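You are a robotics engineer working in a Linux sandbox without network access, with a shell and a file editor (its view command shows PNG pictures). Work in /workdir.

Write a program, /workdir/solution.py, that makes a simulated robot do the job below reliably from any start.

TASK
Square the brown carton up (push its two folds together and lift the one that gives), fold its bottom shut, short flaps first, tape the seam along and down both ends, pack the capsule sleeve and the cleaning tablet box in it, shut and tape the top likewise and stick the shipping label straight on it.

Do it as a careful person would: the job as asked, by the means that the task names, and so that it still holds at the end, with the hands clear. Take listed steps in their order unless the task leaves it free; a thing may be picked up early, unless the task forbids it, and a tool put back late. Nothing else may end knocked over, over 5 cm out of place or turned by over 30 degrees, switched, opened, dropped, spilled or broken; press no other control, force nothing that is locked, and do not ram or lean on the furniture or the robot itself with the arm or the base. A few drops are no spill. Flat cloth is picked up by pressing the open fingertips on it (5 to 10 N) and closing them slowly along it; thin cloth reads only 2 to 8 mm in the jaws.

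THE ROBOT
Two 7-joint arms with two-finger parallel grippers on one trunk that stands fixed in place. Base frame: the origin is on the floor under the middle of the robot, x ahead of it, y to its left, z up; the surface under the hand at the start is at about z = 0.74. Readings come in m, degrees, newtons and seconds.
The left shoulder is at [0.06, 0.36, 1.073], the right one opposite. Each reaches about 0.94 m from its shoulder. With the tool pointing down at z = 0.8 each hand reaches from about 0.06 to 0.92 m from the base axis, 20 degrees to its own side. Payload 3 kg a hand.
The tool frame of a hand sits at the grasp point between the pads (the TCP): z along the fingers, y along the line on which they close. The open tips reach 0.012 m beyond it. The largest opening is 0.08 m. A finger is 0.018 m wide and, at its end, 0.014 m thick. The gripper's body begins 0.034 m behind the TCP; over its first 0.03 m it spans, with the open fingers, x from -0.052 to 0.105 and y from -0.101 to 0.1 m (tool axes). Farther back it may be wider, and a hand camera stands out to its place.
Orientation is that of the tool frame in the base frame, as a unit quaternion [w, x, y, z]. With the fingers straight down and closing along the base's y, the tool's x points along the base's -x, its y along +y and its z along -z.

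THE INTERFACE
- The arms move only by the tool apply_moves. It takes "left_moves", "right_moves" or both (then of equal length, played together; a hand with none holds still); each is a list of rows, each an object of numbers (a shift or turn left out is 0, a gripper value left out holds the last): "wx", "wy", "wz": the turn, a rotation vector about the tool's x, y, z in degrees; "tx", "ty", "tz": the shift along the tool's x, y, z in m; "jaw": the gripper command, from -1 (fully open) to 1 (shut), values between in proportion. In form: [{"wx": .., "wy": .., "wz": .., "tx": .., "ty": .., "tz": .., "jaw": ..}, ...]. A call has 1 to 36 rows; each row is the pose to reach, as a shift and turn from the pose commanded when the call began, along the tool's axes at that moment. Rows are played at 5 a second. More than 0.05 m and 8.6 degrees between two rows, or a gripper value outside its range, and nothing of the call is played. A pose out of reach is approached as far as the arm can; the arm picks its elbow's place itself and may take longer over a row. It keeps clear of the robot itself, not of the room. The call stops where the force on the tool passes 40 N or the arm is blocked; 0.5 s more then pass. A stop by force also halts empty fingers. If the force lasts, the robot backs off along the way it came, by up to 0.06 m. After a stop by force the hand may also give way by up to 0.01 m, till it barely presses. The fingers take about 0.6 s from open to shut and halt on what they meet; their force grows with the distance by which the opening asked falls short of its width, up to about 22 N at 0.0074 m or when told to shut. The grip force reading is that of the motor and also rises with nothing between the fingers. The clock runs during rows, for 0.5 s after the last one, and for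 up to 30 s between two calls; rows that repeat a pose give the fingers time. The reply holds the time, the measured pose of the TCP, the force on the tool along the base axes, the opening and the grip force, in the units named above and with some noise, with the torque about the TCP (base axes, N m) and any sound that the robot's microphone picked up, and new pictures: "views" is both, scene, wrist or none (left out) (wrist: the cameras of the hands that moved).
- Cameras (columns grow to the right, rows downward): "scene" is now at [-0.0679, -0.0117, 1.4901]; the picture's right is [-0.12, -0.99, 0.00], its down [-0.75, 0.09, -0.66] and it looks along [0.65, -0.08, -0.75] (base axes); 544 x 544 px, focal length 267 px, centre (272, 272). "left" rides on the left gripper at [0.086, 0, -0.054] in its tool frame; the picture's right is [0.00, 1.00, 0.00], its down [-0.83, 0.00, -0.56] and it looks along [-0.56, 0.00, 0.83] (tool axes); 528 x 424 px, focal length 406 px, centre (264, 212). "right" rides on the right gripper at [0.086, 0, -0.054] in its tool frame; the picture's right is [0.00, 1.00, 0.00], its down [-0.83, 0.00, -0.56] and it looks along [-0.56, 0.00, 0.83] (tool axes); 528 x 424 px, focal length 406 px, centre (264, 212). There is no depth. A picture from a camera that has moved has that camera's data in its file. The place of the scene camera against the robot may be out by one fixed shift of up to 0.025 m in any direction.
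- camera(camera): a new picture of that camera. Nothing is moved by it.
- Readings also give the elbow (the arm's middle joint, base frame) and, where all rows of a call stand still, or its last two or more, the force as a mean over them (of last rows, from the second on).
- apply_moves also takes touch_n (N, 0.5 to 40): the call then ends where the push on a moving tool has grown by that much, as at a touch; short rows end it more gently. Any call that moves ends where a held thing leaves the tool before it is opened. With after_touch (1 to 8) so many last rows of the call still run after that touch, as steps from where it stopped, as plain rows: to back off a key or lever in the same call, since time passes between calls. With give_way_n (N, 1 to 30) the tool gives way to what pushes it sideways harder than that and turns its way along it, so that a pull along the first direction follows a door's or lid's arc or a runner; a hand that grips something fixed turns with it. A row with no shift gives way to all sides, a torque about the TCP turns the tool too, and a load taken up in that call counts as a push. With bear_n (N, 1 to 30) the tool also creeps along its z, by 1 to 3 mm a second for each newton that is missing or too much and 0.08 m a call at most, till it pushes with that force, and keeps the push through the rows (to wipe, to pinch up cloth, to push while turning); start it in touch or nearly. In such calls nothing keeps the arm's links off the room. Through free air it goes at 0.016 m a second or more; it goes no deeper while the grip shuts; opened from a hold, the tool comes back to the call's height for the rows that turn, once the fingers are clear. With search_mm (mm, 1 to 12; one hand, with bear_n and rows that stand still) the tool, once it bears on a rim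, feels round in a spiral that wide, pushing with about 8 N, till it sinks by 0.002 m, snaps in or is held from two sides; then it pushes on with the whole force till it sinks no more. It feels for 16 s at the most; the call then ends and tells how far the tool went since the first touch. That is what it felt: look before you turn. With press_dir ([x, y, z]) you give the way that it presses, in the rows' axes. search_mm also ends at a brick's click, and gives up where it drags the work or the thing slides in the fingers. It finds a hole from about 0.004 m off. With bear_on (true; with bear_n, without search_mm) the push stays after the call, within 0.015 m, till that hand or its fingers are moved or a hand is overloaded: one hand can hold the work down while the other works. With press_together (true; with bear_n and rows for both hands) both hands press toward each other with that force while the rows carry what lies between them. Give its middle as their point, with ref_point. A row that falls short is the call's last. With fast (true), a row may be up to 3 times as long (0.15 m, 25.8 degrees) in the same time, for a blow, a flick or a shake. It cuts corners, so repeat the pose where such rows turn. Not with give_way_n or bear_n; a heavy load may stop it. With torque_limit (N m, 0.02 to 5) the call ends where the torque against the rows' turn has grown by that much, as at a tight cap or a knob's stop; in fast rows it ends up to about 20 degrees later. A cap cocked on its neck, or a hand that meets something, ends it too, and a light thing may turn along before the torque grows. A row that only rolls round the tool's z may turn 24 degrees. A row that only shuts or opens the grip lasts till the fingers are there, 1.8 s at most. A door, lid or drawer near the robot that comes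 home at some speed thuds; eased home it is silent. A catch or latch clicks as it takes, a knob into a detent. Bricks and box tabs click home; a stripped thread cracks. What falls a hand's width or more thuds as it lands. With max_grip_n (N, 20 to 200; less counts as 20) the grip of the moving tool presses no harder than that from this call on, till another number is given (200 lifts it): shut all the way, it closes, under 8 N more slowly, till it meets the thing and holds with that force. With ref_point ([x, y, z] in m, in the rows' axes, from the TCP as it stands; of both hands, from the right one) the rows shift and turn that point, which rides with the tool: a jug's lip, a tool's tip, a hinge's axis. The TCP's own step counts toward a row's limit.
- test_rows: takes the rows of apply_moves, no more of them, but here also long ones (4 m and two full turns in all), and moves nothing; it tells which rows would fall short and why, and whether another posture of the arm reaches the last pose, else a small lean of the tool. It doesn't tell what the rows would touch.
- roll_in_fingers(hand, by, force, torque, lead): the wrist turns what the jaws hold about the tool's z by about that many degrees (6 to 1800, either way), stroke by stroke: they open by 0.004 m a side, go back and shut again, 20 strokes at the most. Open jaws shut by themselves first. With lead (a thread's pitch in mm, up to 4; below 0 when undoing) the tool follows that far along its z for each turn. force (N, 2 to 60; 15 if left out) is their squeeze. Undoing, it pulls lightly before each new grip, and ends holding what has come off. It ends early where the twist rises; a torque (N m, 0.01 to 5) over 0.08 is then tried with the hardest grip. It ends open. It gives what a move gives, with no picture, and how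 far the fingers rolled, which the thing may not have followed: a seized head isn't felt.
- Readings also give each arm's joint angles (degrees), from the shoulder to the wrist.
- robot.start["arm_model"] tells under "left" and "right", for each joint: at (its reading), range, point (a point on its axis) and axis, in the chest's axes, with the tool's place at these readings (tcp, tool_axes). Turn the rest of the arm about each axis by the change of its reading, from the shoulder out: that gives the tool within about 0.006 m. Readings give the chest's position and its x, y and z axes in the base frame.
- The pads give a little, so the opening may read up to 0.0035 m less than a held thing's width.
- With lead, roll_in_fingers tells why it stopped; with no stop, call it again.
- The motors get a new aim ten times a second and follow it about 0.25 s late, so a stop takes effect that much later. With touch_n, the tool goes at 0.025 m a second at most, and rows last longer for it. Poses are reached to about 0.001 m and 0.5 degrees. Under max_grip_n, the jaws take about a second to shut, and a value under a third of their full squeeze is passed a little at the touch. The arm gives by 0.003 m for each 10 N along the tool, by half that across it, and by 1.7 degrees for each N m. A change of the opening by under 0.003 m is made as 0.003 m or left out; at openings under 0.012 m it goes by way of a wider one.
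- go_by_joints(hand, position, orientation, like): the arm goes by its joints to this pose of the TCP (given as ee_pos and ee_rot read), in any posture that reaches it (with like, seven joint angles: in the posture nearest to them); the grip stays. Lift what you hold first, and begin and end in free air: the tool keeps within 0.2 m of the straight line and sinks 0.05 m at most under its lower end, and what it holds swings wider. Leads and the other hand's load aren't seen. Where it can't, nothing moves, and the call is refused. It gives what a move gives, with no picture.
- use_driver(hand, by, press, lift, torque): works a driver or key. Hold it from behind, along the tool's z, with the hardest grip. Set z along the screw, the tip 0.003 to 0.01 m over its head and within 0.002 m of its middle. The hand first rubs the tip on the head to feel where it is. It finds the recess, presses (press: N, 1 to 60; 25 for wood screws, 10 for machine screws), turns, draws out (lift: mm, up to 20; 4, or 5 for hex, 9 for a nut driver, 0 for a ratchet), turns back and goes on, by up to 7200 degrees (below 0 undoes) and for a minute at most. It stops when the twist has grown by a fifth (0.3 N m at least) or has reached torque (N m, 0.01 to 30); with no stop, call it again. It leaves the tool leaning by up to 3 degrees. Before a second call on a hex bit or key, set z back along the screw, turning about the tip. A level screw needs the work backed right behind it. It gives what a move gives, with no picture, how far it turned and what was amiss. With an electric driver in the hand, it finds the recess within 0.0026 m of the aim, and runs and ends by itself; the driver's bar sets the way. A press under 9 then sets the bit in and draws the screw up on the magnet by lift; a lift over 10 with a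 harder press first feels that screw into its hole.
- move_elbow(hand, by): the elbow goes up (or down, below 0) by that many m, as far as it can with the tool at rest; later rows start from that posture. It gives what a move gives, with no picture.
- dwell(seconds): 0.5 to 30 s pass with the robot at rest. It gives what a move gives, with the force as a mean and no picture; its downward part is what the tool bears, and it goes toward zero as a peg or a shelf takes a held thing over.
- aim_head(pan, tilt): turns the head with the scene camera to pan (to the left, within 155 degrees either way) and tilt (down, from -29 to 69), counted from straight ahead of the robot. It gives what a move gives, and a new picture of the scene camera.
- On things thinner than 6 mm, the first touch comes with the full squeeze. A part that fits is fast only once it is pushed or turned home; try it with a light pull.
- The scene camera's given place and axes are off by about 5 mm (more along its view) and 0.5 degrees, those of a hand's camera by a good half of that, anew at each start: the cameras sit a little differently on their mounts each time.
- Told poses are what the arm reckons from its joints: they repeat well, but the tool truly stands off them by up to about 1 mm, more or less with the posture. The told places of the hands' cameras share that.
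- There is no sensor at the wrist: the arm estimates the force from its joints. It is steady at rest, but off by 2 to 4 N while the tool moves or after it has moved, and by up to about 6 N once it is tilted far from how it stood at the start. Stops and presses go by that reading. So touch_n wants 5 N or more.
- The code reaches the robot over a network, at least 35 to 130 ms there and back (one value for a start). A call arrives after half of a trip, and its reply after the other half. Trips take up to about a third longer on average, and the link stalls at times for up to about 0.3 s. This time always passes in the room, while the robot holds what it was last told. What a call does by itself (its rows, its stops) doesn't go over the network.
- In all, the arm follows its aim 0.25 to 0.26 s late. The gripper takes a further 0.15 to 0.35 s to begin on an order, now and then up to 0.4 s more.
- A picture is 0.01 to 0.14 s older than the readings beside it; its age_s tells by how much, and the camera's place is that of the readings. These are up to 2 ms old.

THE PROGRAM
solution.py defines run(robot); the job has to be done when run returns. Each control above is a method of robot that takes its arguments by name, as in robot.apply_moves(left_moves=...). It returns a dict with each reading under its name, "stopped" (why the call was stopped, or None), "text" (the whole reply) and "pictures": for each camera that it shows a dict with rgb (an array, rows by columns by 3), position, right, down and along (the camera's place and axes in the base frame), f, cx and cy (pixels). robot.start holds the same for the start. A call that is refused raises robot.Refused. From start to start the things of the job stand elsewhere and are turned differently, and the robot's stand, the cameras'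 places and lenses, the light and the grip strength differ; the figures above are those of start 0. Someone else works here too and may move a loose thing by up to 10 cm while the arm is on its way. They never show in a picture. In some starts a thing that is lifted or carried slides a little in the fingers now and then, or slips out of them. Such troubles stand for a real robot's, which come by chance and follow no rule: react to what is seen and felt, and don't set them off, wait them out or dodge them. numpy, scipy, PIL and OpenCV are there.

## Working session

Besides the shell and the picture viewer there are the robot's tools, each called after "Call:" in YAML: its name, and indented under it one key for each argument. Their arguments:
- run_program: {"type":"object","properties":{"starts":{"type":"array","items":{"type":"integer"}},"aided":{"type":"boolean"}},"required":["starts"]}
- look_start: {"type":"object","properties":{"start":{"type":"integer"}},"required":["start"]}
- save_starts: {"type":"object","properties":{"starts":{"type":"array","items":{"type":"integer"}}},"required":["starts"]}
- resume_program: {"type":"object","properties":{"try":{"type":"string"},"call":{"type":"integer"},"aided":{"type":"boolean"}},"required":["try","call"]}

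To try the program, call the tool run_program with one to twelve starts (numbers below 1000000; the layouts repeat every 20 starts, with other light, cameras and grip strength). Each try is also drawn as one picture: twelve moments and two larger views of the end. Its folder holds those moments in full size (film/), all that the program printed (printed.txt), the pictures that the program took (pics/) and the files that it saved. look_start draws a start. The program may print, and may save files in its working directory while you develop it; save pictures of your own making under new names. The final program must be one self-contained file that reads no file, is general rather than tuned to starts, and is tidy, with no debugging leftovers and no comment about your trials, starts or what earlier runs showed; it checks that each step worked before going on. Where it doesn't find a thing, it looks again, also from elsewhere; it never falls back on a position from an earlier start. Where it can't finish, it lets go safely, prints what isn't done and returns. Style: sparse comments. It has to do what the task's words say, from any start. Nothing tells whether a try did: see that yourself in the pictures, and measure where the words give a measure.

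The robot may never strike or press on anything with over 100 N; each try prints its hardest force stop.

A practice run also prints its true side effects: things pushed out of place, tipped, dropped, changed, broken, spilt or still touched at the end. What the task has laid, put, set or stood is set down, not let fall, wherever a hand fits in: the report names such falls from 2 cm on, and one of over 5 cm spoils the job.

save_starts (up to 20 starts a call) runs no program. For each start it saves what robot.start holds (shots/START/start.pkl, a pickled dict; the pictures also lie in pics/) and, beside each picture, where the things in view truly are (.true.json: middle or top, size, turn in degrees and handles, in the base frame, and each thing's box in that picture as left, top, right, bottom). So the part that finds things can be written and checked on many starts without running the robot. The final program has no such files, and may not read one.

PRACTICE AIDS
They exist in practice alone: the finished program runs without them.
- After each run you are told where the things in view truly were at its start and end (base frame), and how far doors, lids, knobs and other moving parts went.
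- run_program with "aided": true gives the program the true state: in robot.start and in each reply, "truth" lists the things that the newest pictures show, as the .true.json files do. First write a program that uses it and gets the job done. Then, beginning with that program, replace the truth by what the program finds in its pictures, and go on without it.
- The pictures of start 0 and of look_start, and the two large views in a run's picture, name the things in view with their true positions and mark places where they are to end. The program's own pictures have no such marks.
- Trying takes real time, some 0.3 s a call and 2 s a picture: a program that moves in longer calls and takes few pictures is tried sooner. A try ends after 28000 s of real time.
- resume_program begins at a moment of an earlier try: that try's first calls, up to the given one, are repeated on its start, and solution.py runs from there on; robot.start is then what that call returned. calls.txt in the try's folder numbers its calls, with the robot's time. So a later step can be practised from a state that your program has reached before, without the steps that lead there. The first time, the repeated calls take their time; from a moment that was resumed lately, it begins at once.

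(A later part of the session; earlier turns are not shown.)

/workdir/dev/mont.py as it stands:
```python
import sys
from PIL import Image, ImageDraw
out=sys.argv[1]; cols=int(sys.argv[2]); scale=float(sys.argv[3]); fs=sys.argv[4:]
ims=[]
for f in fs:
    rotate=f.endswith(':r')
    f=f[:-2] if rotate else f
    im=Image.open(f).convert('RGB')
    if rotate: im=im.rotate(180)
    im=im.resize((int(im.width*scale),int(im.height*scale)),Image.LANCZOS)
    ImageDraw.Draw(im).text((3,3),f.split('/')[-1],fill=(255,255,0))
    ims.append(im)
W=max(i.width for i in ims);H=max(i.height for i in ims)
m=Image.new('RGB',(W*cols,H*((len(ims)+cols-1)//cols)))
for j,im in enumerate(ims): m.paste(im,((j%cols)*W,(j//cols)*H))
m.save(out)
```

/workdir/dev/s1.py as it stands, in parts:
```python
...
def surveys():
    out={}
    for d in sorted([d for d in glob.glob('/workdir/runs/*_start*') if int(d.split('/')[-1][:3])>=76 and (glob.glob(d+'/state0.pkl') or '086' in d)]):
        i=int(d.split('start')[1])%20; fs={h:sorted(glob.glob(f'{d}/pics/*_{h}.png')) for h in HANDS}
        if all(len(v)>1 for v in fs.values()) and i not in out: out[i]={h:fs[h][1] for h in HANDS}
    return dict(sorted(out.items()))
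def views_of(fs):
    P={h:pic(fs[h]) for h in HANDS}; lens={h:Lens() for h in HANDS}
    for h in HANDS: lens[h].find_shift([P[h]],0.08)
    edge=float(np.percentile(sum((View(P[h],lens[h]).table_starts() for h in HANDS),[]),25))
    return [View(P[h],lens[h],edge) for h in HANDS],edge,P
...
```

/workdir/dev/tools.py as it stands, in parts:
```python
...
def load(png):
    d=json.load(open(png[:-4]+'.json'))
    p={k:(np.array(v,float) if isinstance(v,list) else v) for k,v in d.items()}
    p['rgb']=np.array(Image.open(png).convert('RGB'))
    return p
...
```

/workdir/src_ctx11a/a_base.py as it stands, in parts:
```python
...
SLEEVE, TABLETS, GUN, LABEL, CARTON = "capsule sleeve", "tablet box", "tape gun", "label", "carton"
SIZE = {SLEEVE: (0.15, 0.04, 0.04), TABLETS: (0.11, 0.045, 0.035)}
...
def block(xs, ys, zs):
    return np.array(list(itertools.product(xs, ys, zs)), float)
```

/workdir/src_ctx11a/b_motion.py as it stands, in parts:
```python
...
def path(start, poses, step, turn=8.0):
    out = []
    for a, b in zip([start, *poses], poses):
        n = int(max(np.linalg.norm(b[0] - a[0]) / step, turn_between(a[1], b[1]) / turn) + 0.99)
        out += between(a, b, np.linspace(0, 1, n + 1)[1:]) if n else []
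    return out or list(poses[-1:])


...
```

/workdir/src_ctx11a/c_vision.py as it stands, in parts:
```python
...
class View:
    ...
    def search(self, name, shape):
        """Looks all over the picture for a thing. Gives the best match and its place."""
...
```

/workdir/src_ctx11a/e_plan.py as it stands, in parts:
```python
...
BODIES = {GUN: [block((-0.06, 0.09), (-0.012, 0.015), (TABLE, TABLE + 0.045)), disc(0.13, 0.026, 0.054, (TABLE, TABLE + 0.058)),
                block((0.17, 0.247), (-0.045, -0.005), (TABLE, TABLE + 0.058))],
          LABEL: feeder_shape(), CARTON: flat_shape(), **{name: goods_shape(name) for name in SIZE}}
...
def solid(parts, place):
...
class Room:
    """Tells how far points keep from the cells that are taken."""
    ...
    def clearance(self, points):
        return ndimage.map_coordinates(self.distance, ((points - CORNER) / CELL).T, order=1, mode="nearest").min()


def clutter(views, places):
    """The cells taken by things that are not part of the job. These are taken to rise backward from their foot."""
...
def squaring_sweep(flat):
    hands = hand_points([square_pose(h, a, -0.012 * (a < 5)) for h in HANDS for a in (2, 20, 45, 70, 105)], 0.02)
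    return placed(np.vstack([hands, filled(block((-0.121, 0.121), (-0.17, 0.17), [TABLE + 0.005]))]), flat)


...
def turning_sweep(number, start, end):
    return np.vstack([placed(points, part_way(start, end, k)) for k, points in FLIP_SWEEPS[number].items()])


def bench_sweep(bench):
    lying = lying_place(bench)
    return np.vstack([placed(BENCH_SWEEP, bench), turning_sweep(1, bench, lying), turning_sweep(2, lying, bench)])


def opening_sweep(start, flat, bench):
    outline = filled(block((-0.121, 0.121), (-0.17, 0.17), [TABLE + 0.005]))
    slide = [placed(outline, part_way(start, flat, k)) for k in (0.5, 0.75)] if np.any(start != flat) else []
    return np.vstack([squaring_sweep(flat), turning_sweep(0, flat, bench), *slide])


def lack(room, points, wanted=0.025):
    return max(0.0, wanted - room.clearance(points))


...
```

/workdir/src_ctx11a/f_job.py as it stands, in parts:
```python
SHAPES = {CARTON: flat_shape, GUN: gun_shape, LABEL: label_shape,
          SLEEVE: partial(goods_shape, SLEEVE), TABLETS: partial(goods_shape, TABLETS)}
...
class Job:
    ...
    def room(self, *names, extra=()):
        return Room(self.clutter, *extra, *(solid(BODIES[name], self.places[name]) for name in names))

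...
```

```bash
cd /workdir; cut -c1-200 runs/106_start219/log.txt | head -40; echo ------; grep -n -B12 -A8 "leant" runs/106_start216/log.txt | cut -c1-220
```

```text
0 look the table over t0 c0
  edge 0.330 bench [ 0.42 -0.07 -2.  ] flat [ 0.43  -0.045  5.   ]
1 make room t9 c8
  ! refused go_by_joints left it found no way there; nothing moved
  ! 11 left hand out of reach, approached as far as the arm can: row 16 (row 16: the arm is stretched; short by 0.01 m and 1.0 degrees)
  TROUBLE c11 ['make_room', 'locate', 'look', 'alone', 'enter', 'turn_joints', 'move', 'move_all', 'play']
[(array([ 0.589, -0.055,  1.029]), [28.7, 61.6, 15.3, 27.8, 3.1, 121.2, 38.5]), (array([ 0.38 , -0.461,  1.06 ]), [-5.6, -39.1, -11.3, 155.9, -7.8, 62.7, -10.8])]
  ! 14 the left wrist leant on something, up to 81 N
  J 14 l 29 62 15 27 3 122 38 > 16 26 13 74 2 101 25 low 1.01 lamp -0.02
  ! 15 the left wrist leant on something, up to 23 N
  ! refused go_by_joints left it found no way there; nothing moved
  ! 16 left hand out of reach, approached as far as the arm can: row 7 (row 7: the arm is stretched; short by 0.007 m and 1.0 degrees)
  TROUBLE c16 ['make_room', 'locate', 'look', 'alone', 'enter', 'turn_joints', 'move', 'move_all', 'play']
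[(array([ 0.6  , -0.048,  1.03 ]), [28.0, 58.6, 14.1, 32.7, 2.2, 117.6, 35.0]), (array([ 0.381, -0.461,  1.059]), [-5.6, -38.9, -11.2, 155.9, -7.8, 62.5, -10.8])]
  J 19 l 28 58 14 34 2 117 35 > -2 -42 2 158 1 64 -1 low 1.01 lamp -0.05
  ! refused go_by_joints left it found no way there; nothing moved
  ! 22 left hand out of reach, approached as far as the arm can: row 17 (row 17: the arm is stretched; short by 0.013 m and 1.0 degrees)
  TROUBLE c22 ['make_room', 'locate', 'look', 'alone', 'enter', 'turn_joints', 'move', 'move_all', 'play']
[(array([ 0.599, -0.049,  1.03 ]), [29.0, 62.0, 15.6, 26.3, -0.4, 120.8, 35.2]), (array([ 0.381, -0.46 ,  1.059]), [-5.6, -38.9, -11.2, 155.9, -7.7, 62.5, -10.8])]
  ! 25 the left wrist leant on something, up to 72 N
  J 25 l 29 63 16 25 0 122 35 > 19 32 13 64 0 105 24 low 1.01 lamp -0.02
  ! refused go_by_joints left it found no way there; nothing moved
  ! 27 left hand out of reach, approached as far as the arm can: row 7 (row 7: the arm is stretched; short by 0.014 m and 1.0 degrees)
  TROUBLE c27 ['make_room', 'locate', 'look', 'alone', 'enter', 'turn_joints', 'move', 'move_all', 'play']
[(array([ 0.603, -0.047,  1.03 ]), [29.3, 61.9, 13.7, 26.2, 0.7, 120.3, 33.4]), (array([ 0.381, -0.461,  1.059]), [-5.6, -38.9, -11.2, 155.9, -7.8, 62.5, -10.8])]
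  ! 30 the left wrist leant on something, up to 70 N
  J 30 l 29 62 14 25 1 121 33 > 19 32 12 65 0 104 23 low 1.01 lamp -0.02
  ! 31 the left wrist leant on something, up to 4 N
  ! refused go_by_joints left it found no way there; nothing moved
  ! 32 left hand out of reach, approached as far as the arm can: row 7 (row 7: the arm is stretched; short by 0.016 m and 2.0 degrees)
  TROUBLE c32 ['make_room', 'locate', 'look', 'alone', 'enter', 'turn_joints', 'move', 'move_all', 'play']
[(array([ 0.606, -0.044,  1.03 ]), [29.1, 62.1, 12.9, 25.8, 1.8, 120.3, 33.1]), (array([ 0.381, -0.46 ,  1.059]), [-5.6, -38.9, -11.2, 155.9, -7.7, 62.5, -10.8])]
  ! 35 the left wrist leant on something, up to 82 N
  J 35 l 29 63 13 24 2 121 33 > 18 32 12 65 0 104 23 low 1.01 lamp -0.02
GAVE UP 1
------
66-10 pack the capsule sleeve t534 c213
67-  J 215 l 44 -9 2 130 17 65 34 > -11 -30 -4 152 1 73 -18 low 1.01 lamp 0.08
68-  cap 0.400 0.400 [121.1] m0.70 err 0 -1 1.1 
69-  take left [  0.4    0.4  121.12] 28 0 0.0014 
70-  confirm cap [-1 1 -2] 0.9676
71-  grip 0.0389 15.6000
72-  SLID 224 cap [46. -0. 43.] [54. -0. 30.] 89.0 16
73-  J 228 l 22 9 29 116 -11 53 -33 > 37 -23 -4 143 13 68 24 low 1.02 lamp 0.13
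74-  car 0.426 -0.043 [  0.6  -0.8 -71.8] m0.85 err 2 -2 1.2 bb90 bt-63 bw93 lt-0 lw87
75-11 pack the tablet box t569 c230
76-  tab 0.662 -0.163 [72.4] m0.97 err 1 -1 -0.6 
77-  take right [  0.66  -0.16 252.38] 28 -14 0.0084 
78:  ! 234 the left wrist leant on something, up to 65 N
79-  J 234 l 37 53 0 43 14 92 33 > 24 19 1 86 10 80 21 low 1.02 lamp -0.02
80-  TROUBLE c234 ['pack', 'take_goods', 'alone', 'home', 'enter', 'turn_joints', 'take']
81-[(array([0.633, 0.066, 1.115]), [23.5, 18.8, 0.8, 86.3, 10.3, 79.7, 20.8]), (array([ 0.38, -0.46,  1.06]), [-14.9, -38.3, -2.3, 155.9, -1.6, 62.4, -15.8])]
82-  car 0.425 -0.043 [  0.5  -0.5 -71. ] m0.86 err 1 -2 1.1 bt-63 bw93 lb90 lt-0 lw87
83-  tab 0.662 -0.164 [72.1] m0.97 err 1 -2 -0.9 
84-  take right [  0.66  -0.16 252.09] 28 -14 0.0084 
85-  confirm tab [1 2 0] 0.9182
86-  grip 0.0458 22.1000
```

```bash
cd /workdir && sed -n 1,75p runs/106_start215/log.txt | cut -c1-200; echo -----; grep -n -A48 "^6 tape" runs/106_start218/log.txt | cut -c1-160
```

```text
0 look the table over t0 c0
  edge 0.232 bench [ 0.44 -0.14 -2.  ] flat [ 0.46 -0.15 20.  ]
1 make room t9 c8
  tab 0.609 -0.247 [-47.9] m0.98 err 1 -1 0.1 
  take right [  0.61  -0.25 -47.91] 0 0 0.0055 [   0.68   -0.54 -120.  ]
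  confirm tab [0. 0. 0.] 0.7771
  grip 0.0436 20.6000
  J 23 l 0 -42 0 158 0 63 0 > 26 0 -1 123 13 68 14 low 1.01 lamp 0.04
  cap 0.593 -0.025 [82.4] m0.92 err 1 -0 0.4 
  take left [ 0.59 -0.03 82.38] 14 0 0.0025 [ 0.3   0.18 90.  ]
  confirm cap [-2 0 0] 0.9872
  grip 0.0388 19.4000
2 square the carton up t77 c34
  J 36 l 37 -33 9 155 -6 67 -43 > 42 -26 -6 150 12 64 26 low 1.01 lamp 0.18
  car 0.382 -0.161 [-9.5] m0.90 err 0 -3 0.2 bb0 bt0 bw178 lb0 lt0 lw2
  J 40 l 50 4 6 120 18 60 43 > -2 -42 2 158 2 64 -1 low 1.01 lamp 0.10
  J 43 r -12 -38 -5 156 -3 63 -15 > 16 -37 -2 160 -2 57 25 low 1.02 lamp 0.95
  confirm car [0. 0. 0.] 0.9995
  J 51 l -2 -42 2 158 2 64 -1 > 38 -14 -7 140 12 64 21 low 1.01 lamp 0.11
  car 0.452 -0.156 [10.6] m0.94 err -1 -4 0.8 bb0 bt0 bw178 lb0 lt0 lw2
  J 55 l 46 11 4 111 16 64 38 > -2 -42 2 158 2 64 -2 low 1.01 lamp 0.06
  confirm car [0. 0. 0.] 0.9992
  J 64 l -2 -42 2 158 2 64 -2 > 38 -14 -8 140 12 64 21 low 1.01 lamp 0.11
  car 0.458 -0.151 [15.9] m0.94 err -0 -4 0.2 bb0 bt0 bw178 lb0 lt0 lw2
  J 68 l 46 10 4 111 16 64 38 > -2 -42 2 158 2 64 -2 low 1.01 lamp 0.06
  J 71 r -18 -38 1 156 0 62 -18 > 18 -22 -6 148 -3 54 -2 low 1.02 lamp 0.95
  confirm car [0. 0. 0.] 0.9990
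  J 79 l -2 -42 2 158 2 64 -2 > 38 -14 -7 140 12 64 20 low 1.01 lamp 0.11
  car 0.461 -0.149 [18.1] m0.95 err 1 -3 0.6 bb0 bt0 bw178 lb0 lt0 lw2
  confirm car [12 0 0] 0.6631
  ! 87 stopped in row 12 (left hand): the force on the tool changed by as much as was asked; the commanded 
  push 0.0009 0.0300 [1 3 5]
  MOVED gun calls 100 101 t195 [ 0.428 -0.396  0.783] [ 0.432 -0.441  0.769] tcp 0.15>0.33
  J 108 l -109 44 134 167 -23 26 -25 > 37 -18 -6 139 12 69 22 low 0.81 lamp 0.11
  car 0.459 -0.150 [ 16.4 -14. ] m0.68 err -12 44 0.2 bb0 bw178 lb0 lt0 lw2
  TROUBLE c110 ['see_tube']
[(array([ 0.39 , -0.097,  1.117]), [44.0, 3.5, 5.4, 107.1, 15.4, 74.5, 41.0]), (array([ 0.38, -0.46,  1.06]), [4.7, -40.6, -20.6, 155.4, -14.8, 64.3, -4.8])]
  J 113 l 44 6 6 113 16 67 39 > -2 -42 2 158 2 64 -1 low 1.04 lamp 0.07
  J 116 l -2 -42 2 158 2 64 -1 > 38 -14 -7 140 12 64 21 low 1.01 lamp 0.11
  car 0.472 -0.199 [16.4] m0.84 err 1 -5 0.2 bb0 bt0 bw178 lb0 lt0 lw2
  car 0.471 -0.198 [16.6] m0.88 err 1 -4 0.4 bb0 bt0 bw178 lb0 lt0 lw2
  J 122 l 47 18 5 100 15 66 42 > -2 -42 2 158 2 64 -1 low 1.01 lamp 0.04
  confirm car [0. 0. 0.] 0.9989
  ! 126 stopped in row 6 (right hand): the force on the tool passed its limit at 40 N (the readings are from
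  TROUBLE c126 ['square', 'slide_carton', 'creep', 'play', 'take']
[(array([0.38, 0.36, 1.06]), [-2.5, -41.8, 2.3, 158.1, 1.7, 63.5, -1.4]), (array([ 0.473, -0.198,  0.765]), [24.1, 22.9, -1.9, 145.9, 3.5, 11.1, 2.6])]
  J 131 l -2 -42 2 158 2 64 -1 > 38 -12 -9 138 12 65 20 low 1.01 lamp 0.09
  car 0.471 -0.198 [16.6] m0.87 err 1 -4 0.4 bb0 bt0 bw178 lb0 lt0 lw2
  J 135 l 48 18 4 101 16 66 41 > -2 -42 2 158 2 64 -2 low 1.02 lamp 0.04
  confirm car [0. 0. 0.] 0.9978
  J 143 r 31 -10 -2 137 0 53 9 > -16 -38 -2 156 -1 62 -16 low 1.02 lamp 0.08
  J 146 l -2 -42 2 158 2 64 -2 > 38 -12 -8 137 12 65 20 low 1.01 lamp 0.09
  car 0.476 -0.140 [19.1] m0.95 err 0 -4 0.4 bb0 bt0 bw178 lb0 lt0 lw2
  confirm car [8 0 0] 0.6867
  ! 154 stopped in row 12 (left hand): the force on the tool changed by as much as was asked; the commanded 
  push 0.0011 0.0180 [-6 18 -1]
  J 171 l -111 43 135 166 -20 26 -29 > 36 -16 -6 136 12 69 21 low 0.82 lamp 0.09
  car 0.474 -0.135 [19.4  0. ] m0.93 err -0 -1 0.1 bb0 bt0 bw91 lb-0 lt-0 lw89
3 stand it bottom up t376 c173
  confirm car [4 1 0] 0.9730
  car 0.443 -0.140 [-3. -1.  0.] m0.78 err 3 -1 -0.8 bb0 lb-0 lw88
4 fold the bottom's short  t409 c184
  J 187 r -2 -39 -15 156 -10 63 -8 > -2 -27 -4 155 39 60 -25 low 1.00 lamp 0.95
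  confirm car [-5 -2 -2] 0.8724
  car 0.442 -0.142 [-2.3 85.   0.2] m0.89 err 3 -2 -0.3 bb0 bw92 lb92 lw88
5 fold the bottom's long f t466 c199
  J 201 l 42 2 10 117 16 66 40 > 40 -38 5 167 -26 35 61 low 1.01 lamp 0.13
  confirm car [1 3 0] 0.8802
  car 0.443 -0.141 [-2.6 85.  55. ] m0.94 err 2 -0 -0.0 bb53 bw92 lb91 lt-0 lw88
6 tape the bottom t521 c213
  tap 0.344 -0.478 [11.6] m0.79 err -0 -2 0.6 
  tap 0.344 -0.478 [11.2] m0.85 err -0 -2 0.2 
  J 221 l 11 -42 -10 158 -7 64 6 > 77 -37 -50 155 -40 28 11 low 1.04 lamp 0.17
  confirm car [-2 -5 1] 0.8200
  hold [ 89 29 -32 117 35 12 -15] [ 0 -1 11] 0.1000
-----
33:6 tape the bottom t294 c107
34-  tap 0.505 -0.492 [-0.6] m0.84 err -4 1 0.4 
35-  J 113 l 7 -42 -6 158 -5 64 4 > 74 -30 -48 152 -29 25 2 low 1.04 lamp 0.16
36-  confirm car [ 0 -1 -2] 0.8198
37-  hold [ 84 32 -29 112 32 14 -14] [0 0 8] 0.0000
38-  confirm tap [0.  0.  0.375] 0.8570
39-  gun [ 16 50 22 63 29 127 52] 23.1000
40-  roll [-3 5 -3] heard: rip
41-  roll [-2 1 0] 
42-  slid -0.0002 7.4000
43-  roll [-2 4 12] heard: rip, rip
44-  roll [-4 4 5] heard: rip, rip, rip, rip
45-  roll [-5 -4 -1] heard: rip
46-  roll [-4 -2 0] heard: rip
47-  roll [-4 4 -2] heard: snap
48-  J 153 l 94 10 -45 127 15 19 -8 > 37 -16 -7 137 12 69 22 low 1.00 lamp 0.09
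49-  car 0.470 -0.152 [-2.3 90.  82. ] m0.92 err 2 3 -0.0 bb90 bt1 bw92 lb91 lt-0 lw88
50-  tails [0.063 0.24 ]
51-  TROUBLE c160 ['see_tape']
52-[(array([0.476, 0.014, 0.976]), [40.7, 2.2, -3.5, 134.2, 29.5, 35.3, -78.1]), (array([ 0.464, -0.319,  0.977]), [7.6, -16.2, -7.9, 152.2, 25.0, 45.9, -105.7]
53-  J 167 l 4 -42 -4 158 -3 64 3 > 37 -17 -6 138 12 69 22 low 1.04 lamp 0.10
54-  car 0.470 -0.151 [-2.5 85.  80.5] m0.91 err 2 4 -0.2 bb90 bw92 lb91 lw88
55-  J 171 l 44 8 6 110 16 67 39 > -2 -42 2 158 2 64 -2 low 1.05 lamp 0.06
56-  tap 0.507 -0.493 [-0.8] m0.85 err -2 0 0.2 
57-  J 177 l -3 -42 2 158 2 64 -2 > 71 -29 -45 152 -24 24 -2 low 1.04 lamp 0.16
58-  confirm car [ 0.75 0.75 -0.75] 0.9246
59-  hold [ 81 31 -26 112 28 13 -11] [-2 2 6] 0.1000
60-  confirm tap [0.  0.  0.375] 0.8041
61-  gun [ 10 52 32 63 24 125 56] 23.8000
62-  roll [-1 5 -4] heard: rip
63-  roll [-2 2 -1] 
64-  slid -0.0017 9.4000
65-  roll [-3 4 12] heard: rip, rip
66-  roll [-2 3 4] heard: rip, rip, rip, rip
67-  roll [-4 -4 0] heard: rip
68-  roll [-4 -2 0] heard: rip
69-  roll [-4 5 -2] heard: snap
70-  J 217 r -42 -2 27 133 10 32 -21 > -16 -39 -2 156 -1 62 -17 low 1.02 lamp 0.95
71-  J 220 l 91 9 -42 127 13 19 -7 > 37 -16 -7 137 12 68 22 low 1.01 lamp 0.09
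72-  car 0.471 -0.152 [-2.3 82.  82. ] m0.92 err 2 3 -0.3 bb90 bw93 lb90 lw87
73-  tails [0.059 0.231]
74-7 lay the carton on its si t535 c227
75-  confirm car [-2 -5 0] 0.8666
76-  J 237 r 1 23 -23 113 50 125 85 > -16 -38 -2 156 -1 62 -17 low 0.94 lamp 0.95
77-  car 0.492 -0.156 [ 0.9 -0.5] m0.95 err -0 9 0.9 bb90 bt1 bw93 lb90 lt-0 lw87
78-8 stand it upright t572 c240
79-  confirm car [-2 -8 1] 0.8176
80-  car 0.467 -0.160 [-0.7  0.   1. ] m0.96 err 1 2 1.0 bb90 bt1 bw93 lb90 lt-0 lw87
81-9 spread the top's long fl t603 c251
```

```bash
cd /workdir && ls runs/106_start218/pics | grep -E "^(15|16|22)[0-9].*png" | tr '\n' ' '; ls runs/106_start215/pics | grep -E "^(0[3-9]|1[0-3])[0-9].*png" | tr '\n' ' '; grep -h tails runs/106*/log.txt
```

```text
150_right.png 032_left.png 035_left.png 049_left.png 058_right.png 068_left.png 075_right.png 084_left.png 093_right.png 102_left.png 107_left.png 136_left.png 137_scene.png   tails [0.528 0.513]
  tails [0.454 0.394]
  tails [0.444 0.3 ]
  tails [0.453 0.262]
  tails [0.063 0.24 ]
  tails [0.059 0.231]
  tails [0.481 0.285]
```

```bash
cd /workdir && ls runs/106_start218/pics | grep png | tr '\n' ' '; echo; head -5 runs/106_start218/calls.txt; grep -n camera runs/106_start218/calls.txt | sed -n 12,30p | cut -c1-100
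```

```text
000_left.png 000_right.png 000_scene.png 005_left.png 006_right.png 008_left.png 009_right.png 013_right.png 016_right.png 034_left.png 043_right.png 053_left.png 058_left.png 086_left.png 092_left.png 101_left.png 105_left.png 117_left.png 123_left.png 134_left.png 138_right.png 143_left.png 150_right.png 188_left.png 192_left.png 193_right.png 194_scene.png 202_left.png 208_right.png 213_left.png 219_right.png 259_left.png 263_left.png 264_right.png 269_left.png 279_left.png 283_left.png 291_left.png 297_left.png 307_left.png 309_left.png 314_right.png 325_left.png 328_right.png 330_right.png 341_left.png 345_left.png 356_left.png 361_left.png 372_left.png 377_right.png 382_left.png 388_right.png 424_left.png 428_left.png 429_right.png 432_left.png 440_right.png 468_left.png 
1 2.0 s apply_moves
2 4.2 s apply_moves
3 6.2 s apply_moves
4 6.3 s camera
5 6.3 s camera
72:72 161.6 s camera
79:79 184.4 s camera
83:83 191.6 s camera
93:93 239.3 s camera
98:98 250.8 s camera
107:107 293.8 s camera
110:110 300.4 s camera
115:115 309.1 s camera
121:121 319.1 s camera
155:155 395.1 s camera
159:159 404.7 s camera
160:160 404.8 s camera
161:161 404.9 s camera
169:169 420.8 s camera
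174:174 428.4 s camera
179:179 437.3 s camera
185:185 447.4 s camera
222:222 525.6 s camera
226:226 535.2 s camera
```

```bash
cd /workdir && P=runs/106_start218/pics; python dev/mont.py /tmp/m.png 3 0.8 $P/192_left.png $P/193_right.png $P/263_left.png $P/264_right.png $P/428_left.png $P/429_right.png
```

```text
(no output)
```

View /tmp/m.png

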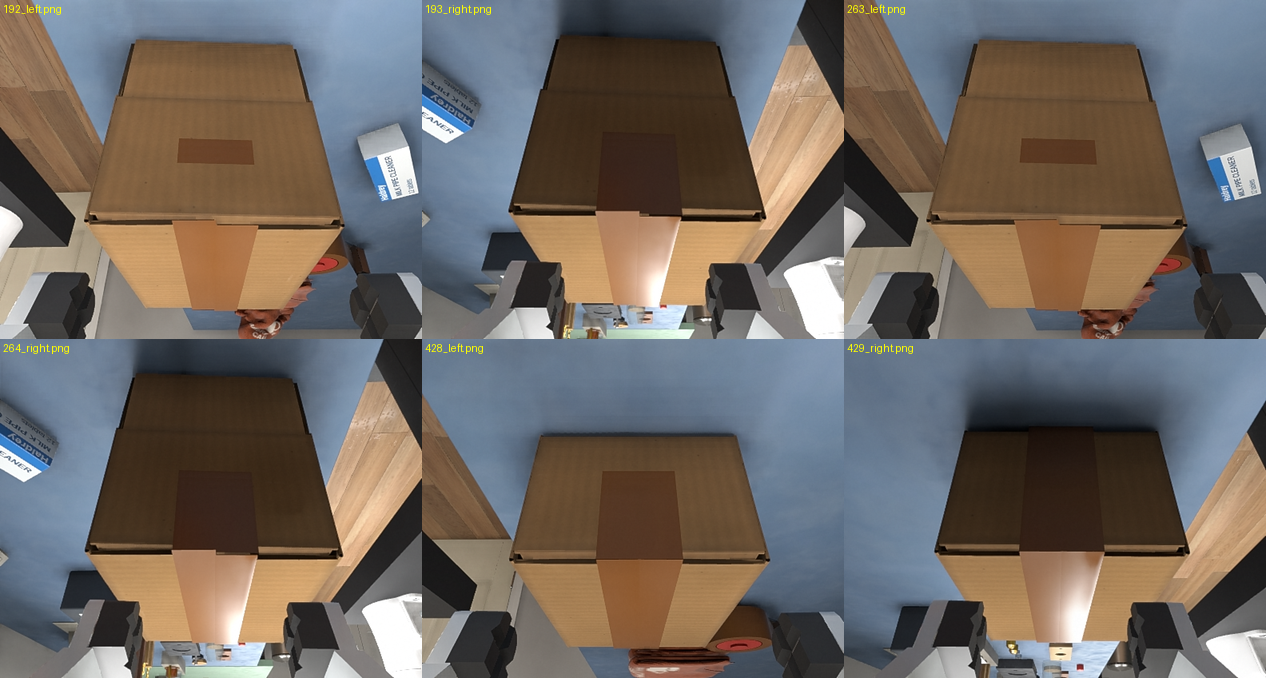

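```bash
cd /workdir && for r in 215 216 218; do echo == $r; awk '/^(5|13) /{p=1} /^(7|15) /{p=0} p' runs/106_start$r/log.txt | grep -E "^[0-9]|  car |hold|roll|slid|tails|gun " | cut -c1-120; done; cat dev/e1.py | head -40
```

```text
== 215
5 fold the bottom's long f t466 c199
  car 0.443 -0.141 [-2.6 85.  55. ] m0.94 err 2 -0 -0.0 bb53 bw92 lb91 lt-0 lw88
6 tape the bottom t521 c213
  hold [ 89 29 -32 117 35 12 -15] [ 0 -1 11] 0.1000
  gun [ 20 45 18 70 33 124 50] 41.6000
  roll [ 2 6 -3] heard: rip, rip
  roll [-2 -3 -4] heard: rip
  slid -0.0002 10.5000
  roll [ 0 -1 14] heard: rip, rip, rip
  roll [-1 1 4] heard: rip, rip, rip, rip
  roll [ -1 -11 -1] heard: rip
  roll [-1 -9 -2] heard: rip, rip
  roll [-2 -2 -5] heard: snap
  car 0.444 -0.138 [-1.8 90.  78.5] m0.96 err 1 0 -0.1 bb90 bw93 lb91 lw87
  tails [0.528 0.513]
13 fold the top's long flap t871 c347
  car 0.444 -0.137 [ 1.6 85.  46.2] m0.90 err 1 -1 0.7 bb90 bt43 bw90 lb90 lt86 lw90
14 tape the top t930 c364
  hold [ 82 36 -24 116 38  5 -14] [ 2 -1 10] 0.0000
  gun [ 10 54 36 72 18 118 52] 42.3000
  roll [ 0 3 -7] heard: rip, rip
  roll [ 0 -3 -3] heard: rip, rip
  slid -0.0017 7.2000
  roll [-2 0 12] heard: rip, rip
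  roll [1 0 4] heard: rip, rip, rip, rip
  roll [ 0 -6 -6] heard: rip
  roll [ 0 -6 -2] heard: rip, rip
  roll [-1 0 -5] heard: snap
  car 0.446 -0.130 [ 1.7 85.  82.5] m0.96 err 1 -1 0.5 bb90 bt90 bw90 lb90 lt90 lw90
  tails [0.454 0.394]
== 216
5 fold the bottom's long f t258 c104
  car 0.426 -0.049 [-2.8 85.  55.5] m0.94 err 2 -0 -0.2 bb52 bw93 lb90 lw87
6 tape the bottom t312 c117
  hold [ 86 16 -29 135 35  4 -22] [ 1 3 11] 0.1000
  gun [ 25 57 26 52 34 123 62] 33.3000
  roll [ 1 1 -3] heard: rip
  roll [ 0 -2 -2] heard: rip
  slid -0.0032 8.4000
  roll [ 0 -1 13] heard: rip, rip, rip
  roll [ 1 -2 7] heard: rip, rip, rip, rip
  roll [ 0 -12 -2] heard: rip
  roll [ -1 -13  0] heard: rip, rip
  roll [ 0 -4 -3] heard: snap
  car 0.426 -0.049 [-2.8 90.  81.8] m0.89 err 2 -0 -0.3 bb90 bw93 lb90 lt-0 lw87
  tails [0.444 0.3 ]
13 fold the top's long flap t677 c267
  car 0.426 -0.044 [ 0.3 85.  47. ] m0.90 err 1 -2 0.1 bt43 bw90 lb90 lt86 lw90
14 tape the top t736 c285
  hold [ 67 24 -8 133 40 -6 -25] [ 1 0 10] 0.2000
  car 0.422 -0.038 [ 3.4 81.  47.8] m0.91 err 0 -1 0.1 bt44 bw90 lt86 lw90
  hold [ 71 24 -12 135 35 -6 -17] [ 2 2 10] 0.0000
  gun [ 28 63 27 51 28 122 57] 32.6000
  roll [-1 1 -3] heard: rip
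  roll [ 2 -4 -2] heard: rip, rip
  slid -0.0046 7.7000
  roll [ 0 0 13] heard: rip, rip, rip
  roll [ 0 -3 5] heard: rip, rip, rip, rip
  roll [ 2 -8 -2] heard: rip
  roll [ 0 -10 -3] heard: rip, rip
  roll [ 2 -2 -2] heard: snap
  car 0.423 -0.032 [ 3.  90.  83.5] m0.86 err 1 -1 -0.1 bt90 bw90 lt90 lw90
  car 0.424 -0.052 [-2.1 90.  86. ] m0.88 err 0 -2 -0.1 bt90 bw90 lt90 lw90
  tails [0.453 0.262]
== 218
5 fold the bottom's long f t239 c93
  car 0.469 -0.152 [-2.2 85.  56.5] m0.94 err 2 4 0.3 bb52 bw93 lb90 lt-0 lw87
6 tape the bottom t294 c107
  hold [ 84 32 -29 112 32 14 -14] [0 0 8] 0.0000
  gun [ 16 50 22 63 29 127 52] 23.1000
  roll [-3 5 -3] heard: rip
  roll [-2 1 0] 
  slid -0.0002 7.4000
  roll [-2 4 12] heard: rip, rip
  roll [-4 4 5] heard: rip, rip, rip, rip
  roll [-5 -4 -1] heard: rip
  roll [-4 -2 0] heard: rip
  roll [-4 4 -2] heard: snap
  car 0.470 -0.152 [-2.3 90.  82. ] m0.92 err 2 3 -0.0 bb90 bt1 bw92 lb91 lt-0 lw88
  tails [0.063 0.24 ]
  car 0.470 -0.151 [-2.5 85.  80.5] m0.91 err 2 4 -0.2 bb90 bw92 lb91 lw88
  hold [ 81 31 -26 112 28 13 -11] [-2 2 6] 0.1000
  gun [ 10 52 32 63 24 125 56] 23.8000
  roll [-1 5 -4] heard: rip
  roll [-2 2 -1] 
  slid -0.0017 9.4000
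  roll [-3 4 12] heard: rip, rip
  roll [-2 3 4] heard: rip, rip, rip, rip
  roll [-4 -4 0] heard: rip
  roll [-4 -2 0] heard: rip
  roll [-4 5 -2] heard: snap
  car 0.471 -0.152 [-2.3 82.  82. ] m0.92 err 2 3 -0.3 bb90 bw93 lb90 lw87
  tails [0.059 0.231]
13 fold the top's long flap t780 c312
  car 0.472 -0.166 [-1.1 85.  46.5] m0.90 err 2 2 -0.2 bb90 bt42 bw90 lb90 lt86 lw90
14 tape the top t839 c327
  hold [ 77 40 -20 108 32  8 -12] [-1 0 7] 0.1000
  gun [ 15 53 23 66 24 123 47] 23.3000
  roll [-3 6 -3] heard: rip, rip
  roll [-5 1 -2] heard: rip
  slid -0.0002 8.4000
  roll [-3 5 11] heard: rip, rip, rip
  roll [-4 2 7] heard: rip, rip, rip, rip
  roll [-4 -6 -1] heard: rip
  roll [-4 -2 2] heard: rip, rip
  roll [-3 3 -2] heard: snap
  car 0.474 -0.161 [-0.3 90.  86. ] m0.91 err 1 2 0.2 bb90 bt90 bw90 lb90 lt90 lw90
  tails [0.481 0.285]

def end_view(h, z):
    s = SIDE[h]
    r = rot(X, -20 * s) @ down(-90 * s)
    return V(0, s * HALF[1], z + 0.02) - r @ (0.2 * CAMERA_AXES[2] + CAMERA_AT), r


def gun_state(self, z):
    r = self.robot.r.camera(camera="right")
    for t in r["truth"]:
        if t["name"] == "red tape gun":
            o, K = axes(self.places[CARTON], z + HALF[2])
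            p, T = self.bot.pose(R)
            G = T @ GUN_TOOL.T
            hc, d = V(*t["handles"][0]), G.T @ (V(*t["centre"]) - t["handles"][0])
            if not hasattr(self, "d0"):
                self.d0 = d
            turn = Rotation.align_vectors([d], [self.d0])[0]
            roller = K.T @ (hc + G @ turn.apply(GUN_ROLLER) - o)
            aim = self.bot.aim[R]
            want = K.T @ (aim[0] + aim[1] @ GUN_TOOL.T @ (GUN_ROLLER - GUN_GRIP) - o)
            rigid = K.T @ (p + G @ (GUN_ROLLER - GUN_GRIP) - o)
            f = lambda v: "%d %d %d" % tuple(np.round(v * 1000))
            return "want %s rigid %s true %s turn %s gap %.1f" % (f(want), f(rigid), f(roller), np.degrees(turn.as_rotvec()).round().astype(int), 1000 * self.bot.gap(R))
    return "unseen"


def tape(self, z):
    bot, place, end = self.bot, self.places[CARTON], HALF[1]

    def holding(along, *ups):
        return [on(place, hold_pose(z, along, up)) for up in ups]

    def roll(points, sound="", n=99):
        for i in range(0, len(points), n):
            bot.heard = ""
            bot.play({R: [on(place, gun_pose(z, *point)) for point in points[i:i + n]]})
            log(gun_state(self, z), bot.force(R).round().astype(int), bot.heard[6:])

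    self.locate(GUN)
```

```bash
cd /workdir && P=runs/106_start215/pics; ls runs/106_start215/film; sed -n 80,112p runs/106_start215/calls.txt | tr '\n' ';' | cut -c1-900; python dev/mont.py /tmp/m.png 3 0.8 $P/005_left.png $P/006_right.png $P/102_left.png $P/107_left.png $P/136_left.png $P/137_scene.png
```

```text
00_0s.png
01_46s.png
02_86s.png
03_130s.png
04_186s.png
05_279s.png
06_358s.png
07_507s.png
08_705s.png
09_871s.png
10_1027s.png
11_1159s.png
80 162.1 s apply_moves;81 162.2 s camera;82 166.6 s apply_moves;83 168.7 s apply_moves;84 171.3 s apply_moves;85 171.4 s camera;86 173.0 s apply_moves;87 176.0 s apply_moves;88 177.6 s apply_moves;89 178.8 s apply_moves;90 180.0 s apply_moves;91 180.8 s apply_moves;92 181.6 s apply_moves;93 182.4 s apply_moves;94 183.2 s apply_moves;95 184.0 s apply_moves;96 184.8 s apply_moves;97 185.6 s apply_moves;98 186.4 s apply_moves;99 187.2 s apply_moves;100 188.0 s apply_moves;101 195.2 s apply_moves;102 220.8 s dwell;103 223.5 s apply_moves;104 225.7 s apply_moves;105 227.3 s apply_moves;106 229.8 s apply_moves;107 231.2 s apply_moves;108 236.9 s go_by_joints;109 239.3 s apply_moves;110 239.4 s camera;111 239.6 s camera;112 241.1 s apply_moves;
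```

View /tmp/m.png

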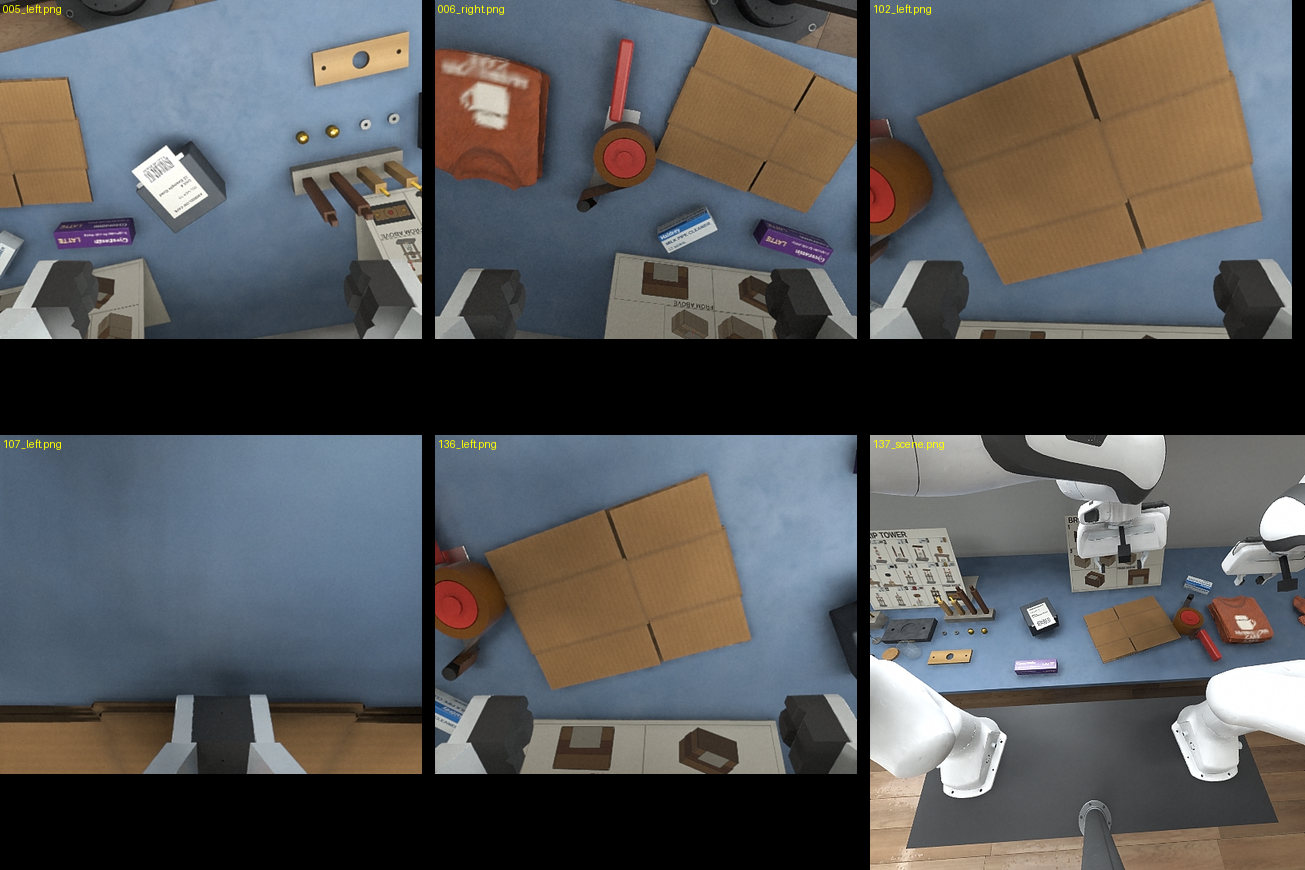

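```bash
cd /workdir && cat > dev/p1.py <<'E'
import pickle,glob,sys
exec(''.join(open(f).read() for f in sorted(glob.glob('/workdir/src/[a-f]_*.py'))))
np.set_printoptions(precision=3,suppress=True,linewidth=200)
st=pickle.load(open(sys.argv[1],'rb'))
job=Job.__new__(Job); job.__dict__.update(st['job'])
print(job.places, job.edge, job.bench)
fixed=job.room(GUN,LABEL); goods=job.room(*SIZE); start=job.places[CARTON]; bench=job.bench
rooms={'gun':Room(solid(BODIES[GUN],job.places[GUN])),'feeder':Room(solid(BODIES[LABEL],job.places[LABEL])),'clutter':Room(job.clutter)}
res=[]
for flat in block(np.arange(0.4, 0.505, 0.015), np.arange(-0.18, 0.07, 0.015), range(-15, 21, 5)):
    x,y,yaw=flat
    sweep=opening_sweep(start,flat,bench)
    folded = max(0, 0.405 + 0.0045 * abs(yaw - 2 + 40 * min(0, y)) - x)
    overhang = max(0, job.edge + 0.085 + 0.0017 * abs(yaw) - x)
    res.append((lack(fixed,sweep)+0.3*folded+overhang+0.1 * lack(goods, sweep, 0.015),flat,folded,overhang))
for c,flat,folded,over in sorted(res,key=lambda r:r[0])[:8]:
    print('%.4f'%c,flat,'folded %.3f over %.3f'%(folded,over),{n:'sq %.3f turn %.3f'%(r.clearance(squaring_sweep(flat)),r.clearance(turning_sweep(0,flat,bench))) for n,r in rooms.items()})
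print('bench',{n:'%.3f'%r.clearance(bench_sweep(bench)) for n,r in rooms.items()})
E
python dev/p1.py runs/106_start215/state2.pkl
```

```text
{'carton': array([  0.384,  -0.159, -10.25 ]), 'tape gun': array([ 0.343, -0.431,  2.25 ]), 'label': array([ 0.495,  0.163, 24.75 ]), 'capsule sleeve': array([ 0.3 ,  0.18, 90.  ]), 'tablet box': array([   0.68,   -0.54, -120.  ])} 0.23200000000000012 [ 0.44 -0.14 -2.  ]
0.0338 [ 0.46 -0.15 20.  ] folded 0.000 over 0.000 {'gun': 'sq -0.004 turn -0.009', 'feeder': 'sq 0.020 turn 0.020', 'clutter': 'sq 0.074 turn 0.051'}
0.0338 [ 0.475 -0.15  20.   ] folded 0.000 over 0.000 {'gun': 'sq 0.011 turn -0.009', 'feeder': 'sq 0.017 turn 0.020', 'clutter': 'sq 0.060 turn 0.051'}
0.0338 [ 0.475 -0.135 20.   ] folded 0.000 over 0.000 {'gun': 'sq 0.018 turn -0.009', 'feeder': 'sq -0.005 turn 0.020', 'clutter': 'sq 0.055 turn 0.056'}
0.0338 [ 0.49 -0.15 15.  ] folded 0.000 over 0.000 {'gun': 'sq 0.008 turn -0.009', 'feeder': 'sq 0.014 turn 0.020', 'clutter': 'sq 0.059 turn 0.045'}
0.0338 [ 0.49 -0.15 20.  ] folded 0.000 over 0.000 {'gun': 'sq 0.008 turn -0.009', 'feeder': 'sq 0.018 turn 0.020', 'clutter': 'sq 0.047 turn 0.052'}
0.0338 [ 0.49  -0.135 15.   ] folded 0.000 over 0.000 {'gun': 'sq 0.007 turn -0.009', 'feeder': 'sq 0.010 turn 0.020', 'clutter': 'sq 0.057 turn 0.056'}
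0.0338 [ 0.49  -0.135 20.   ] folded 0.000 over 0.000 {'gun': 'sq 0.021 turn -0.009', 'feeder': 'sq -0.003 turn 0.020', 'clutter': 'sq 0.041 turn 0.056'}
0.0343 [ 0.46  -0.135 20.   ] folded 0.002 over 0.000 {'gun': 'sq 0.005 turn -0.009', 'feeder': 'sq 0.008 turn 0.020', 'clutter': 'sq 0.070 turn 0.056'}
bench {'gun': '0.006', 'feeder': '0.011', 'clutter': '0.050'}
```

```bash
cd /workdir && sed -n 1,40p dev/v1.py; cat dev/s1.py | head -50; ls -d runs/09[3-9]* runs/10* | tr '\n' ' '
```

```text
import sys,pickle,time; sys.path.insert(0,'/workdir/dev')
for f in ('a_base.py','c_vision.py'): exec(open('/workdir/src/'+f).read())
from map import things
from PIL import Image
np.set_printoptions(precision=3,suppress=True,linewidth=170)
def true_places(i):
    T=things(i); out={}
    for n,k in (('capsule sleeve',SLEEVE),('cleaning tablet box',TABLETS)):
        if n in T: out[k]=V(*T[n]['centre'][:2],T[n]['yaw'])
    if 'shipping label' in T: t=T['shipping label']; out[LABEL]=V(*t['centre'][:2],wrap(t['yaw']+90,180))
    if 'red tape gun' in T: t=T['red tape gun']; out[GUN]=V(*t['handles'][0][:2],t['yaw'])
    if 'brown carton back wall' in T:
        t=T['brown carton back wall']; a=wrap(np.degrees(np.arctan2(t['axis'][1],t['axis'][0])),180)
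        out[CARTON]=V(*(V(*t['centre'])+rot(Z,a)@V(0,0.07,0))[:2],a)
    elif 'brown carton' in T:
        t=T['brown carton']; a=wrap(t['yaw']+90,180); out[CARTON]=V(*(V(*t['centre'])+rot(Z,a)@V(0,-0.07,0))[:2],a)
    return out
def start(i): return pickle.load(open(f'/workdir/shots/{i}/start.pkl','rb'))
import sys,pickle,time,glob,json; sys.path.insert(0,'/workdir/dev')
from v1 import *
for f in ('b_motion.py','d_poses.py','e_plan.py','f_job.py'): exec(open('/workdir/src/'+f).read())
for f in ('a_base.py','c_vision.py'): exec(open('/workdir/src/'+f).read())
def pic(f):
    j=json.load(open(f[:-4]+'.json')); j['rgb']=np.array(Image.open(f).convert('RGB')); return j
def surveys():
    out={}
    for d in sorted([d for d in glob.glob('/workdir/runs/*_start*') if int(d.split('/')[-1][:3])>=76 and (glob.glob(d+'/state0.pkl') or '086' in d)]):
        i=int(d.split('start')[1])%20; fs={h:sorted(glob.glob(f'{d}/pics/*_{h}.png')) for h in HANDS}
        if all(len(v)>1 for v in fs.values()) and i not in out: out[i]={h:fs[h][1] for h in HANDS}
    return dict(sorted(out.items()))
def views_of(fs):
    P={h:pic(fs[h]) for h in HANDS}; lens={h:Lens() for h in HANDS}
    for h in HANDS: lens[h].find_shift([P[h]],0.08)
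    edge=float(np.percentile(sum((View(P[h],lens[h]).table_starts() for h in HANDS),[]),25))
    return [View(P[h],lens[h],edge) for h in HANDS],edge,P
if __name__=='__main__':
    for i,fs in surveys().items():
        views,edge,P=views_of(fs); T=true_places(i%40 if i<40 else i%20); s=f'{i} '
        for name,shape in SHAPES.items():
            rs=[v.search(name,shape) for v in views]; k=int(rs[1][0]>rs[0][0]); m,p=rs[k]
            e='--' if p is None or name not in T else '%.0f %.0f %.0f'%(*(p-T[name])[:2]*1000,wrap(p[2]-T[name][2],180))
            s+=f'| {name[:3]} {"LR"[k]}{m:.2f} {e} '
        print(s)
runs/093_start102 runs/093_start103 runs/093_start106 runs/093_start112 runs/094_start103 runs/094_start106 runs/094_start112 runs/094_start117 runs/095_start112 runs/096_start112 runs/097_start106 runs/098_start106 runs/099_start106 runs/100_start120 runs/100_start121 runs/100_start122 runs/100_start124 runs/101_start121 runs/102_start121 runs/103_start121 runs/104_start121 runs/105_start121 runs/106_start215 runs/106_start216 runs/106_start218 runs/106_start219 
```

```bash
cd /workdir && cat > dev/mksurv.py <<'E'
import sys; sys.path.insert(0,'/workdir/dev')
from s1 import *
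out={}
for i,fs in surveys().items():
    views,edge,P=views_of(fs)
    places={}
    for name,shape in SHAPES.items():
        m,p=max((v.search(name,shape) for v in views),key=lambda r:r[0]); places[name]=p
        if m<0.5: print('weak',i,name,m)
    out[i]=dict(places=places,edge=edge,clutter=clutter(views,places))
    print(i,'%.3f'%edge,*[f'{n[:3]} {p.round(2)}' for n,p in places.items()])
pickle.dump(out,open('/workdir/dev/surv.pkl','wb'))
E
time python dev/mksurv.py
```

```text
0 0.282 car [ 0.43 -0.17 -5.  ] tap [ 0.48 -0.49 -0.5 ] lab [  0.53   0.16 -14.25] cap [ 0.7  -0.08 82.75] tab [ 0.66 -0.28 33.5 ]
1 0.230 car [ 0.42  0.01 22.5 ] tap [ 0.33 -0.36  3.  ] lab [ 0.47  0.31 -5.75] cap [  0.6    0.11 -63.  ] tab [  0.61  -0.19 -55.  ]
2 0.234 car [ 0.41 -0.27  7.  ] tap [ 0.36 -0.52 -0.5 ] lab [  0.43   0.18 -30.25] cap [  0.59  -0.04 -63.  ] tab [ 0.61 -0.3  63.5 ]
3 0.284 car [  0.45   0.02 -27.  ] tap [ 0.43 -0.39 -3.5 ] lab [ 0.63  0.25 17.5 ] cap [  0.66   0.06 -75.  ] tab [  0.58  -0.22 -77.  ]
4 0.280 car [ 0.43 -0.08 16.25] tap [ 0.47 -0.39 -2.  ] lab [  0.6    0.17 -25.  ] cap [ 0.43  0.24 18.75] tab [  0.66  -0.22 -37.5 ]
5 0.282 car [ 0.43 -0.22  6.  ] tap [ 0.4 -0.5  3. ] lab [  0.69   0.18 -11.75] cap [0.49 0.01 1.5 ] tab [  0.64  -0.13 -68.75]
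6 0.234 car [  0.38  -0.16 -15.5 ] tap [ 0.49 -0.45  0.  ] lab [  0.42   0.27 -38.5 ] cap [ 0.61 -0.06 71.25] tab [ 0.58 -0.27 39.5 ]
7 0.232 car [ 0.4  -0.15 10.75] tap [ 0.35 -0.44  4.75] lab [  0.43   0.2  -11.75] cap [  0.59   0.02 -71.  ] tab [  0.63  -0.2  -65.  ]
8 0.284 car [ 0.4  -0.04 -8.25] tap [ 0.46 -0.35  5.  ] lab [ 0.59  0.3  -4.75] cap [  0.6    0.07 -57.75] tab [ 0.69 -0.08 78.25]
9 0.230 car [ 0.39 -0.12  0.  ] tap [ 0.37 -0.46 10.5 ] lab [ 0.55  0.21 -0.25] cap [ 0.55 -0.04 84.5 ] tab [ 0.6  -0.16  5.  ]
10 0.282 car [ 0.45 -0.12  0.  ] tap [ 0.42 -0.46 11.  ] lab [0.6  0.21 0.75] cap [ 0.54  0.11 -0.5 ] tab [ 0.63 -0.13 86.25]
11 0.276 car [ 0.45 -0.17  0.25] tap [ 0.42 -0.51 10.75] lab [0.59 0.17 0.5 ] cap [ 0.48  0.17 74.  ] tab [ 0.64 -0.17 63.75]
12 0.324 car [ 0.5  -0.05 10.  ] tap [ 0.52 -0.45 -0.25] lab [  0.66   0.23 -32.75] cap [  0.69  -0.05 -71.5 ] tab [  0.7   -0.27 -78.75]
13 0.236 car [  0.38  -0.11 -10.5 ] tap [ 0.35 -0.49 17.25] lab [ 0.52  0.18 10.25] cap [ 0.62 -0.06 61.5 ] tab [ 0.63 -0.23 84.5 ]
14 0.278 car [ 0.45 -0.12  0.  ] tap [ 0.42 -0.46 10.75] lab [0.6  0.21 0.  ] cap [  0.65  -0.02 -86.5 ] tab [ 0.61 -0.21 74.  ]
15 0.230 car [  0.39  -0.16 -11.  ] tap [ 0.35 -0.43  2.  ] lab [ 0.49  0.17 24.5 ] cap [ 0.59 -0.03 83.5 ] tab [  0.61  -0.25 -48.  ]
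16 0.330 car [  0.48  -0.05 -19.5 ] tap [ 0.46 -0.33 -8.75] lab [ 0.59  0.27 -3.25] cap [  0.71   0.1  -84.5 ] tab [ 0.67 -0.16 72.75]
17 0.280 car [ 0.42 -0.12  1.5 ] tap [ 0.49 -0.4  -3.  ] lab [ 0.7   0.25 28.5 ] cap [ 0.51  0.14 -4.75] tab [  0.63  -0.13 -57.5 ]
18 0.330 car [ 0.49 -0.2   6.5 ] tap [ 0.51 -0.49 -0.25] lab [ 0.66  0.2  -0.5 ] cap [  0.47   0.13 -16.5 ] tab [  0.71  -0.26 -47.25]
19 0.330 car [ 0.52 -0.01 23.75] tap [ 0.48 -0.35  4.  ] lab [ 0.54  0.26 33.5 ] cap [  0.71   0.15 -69.  ] tab [ 0.7  -0.16 48.  ]
real	0m24.056s
user	0m21.982s
sys	0m1.560s
```

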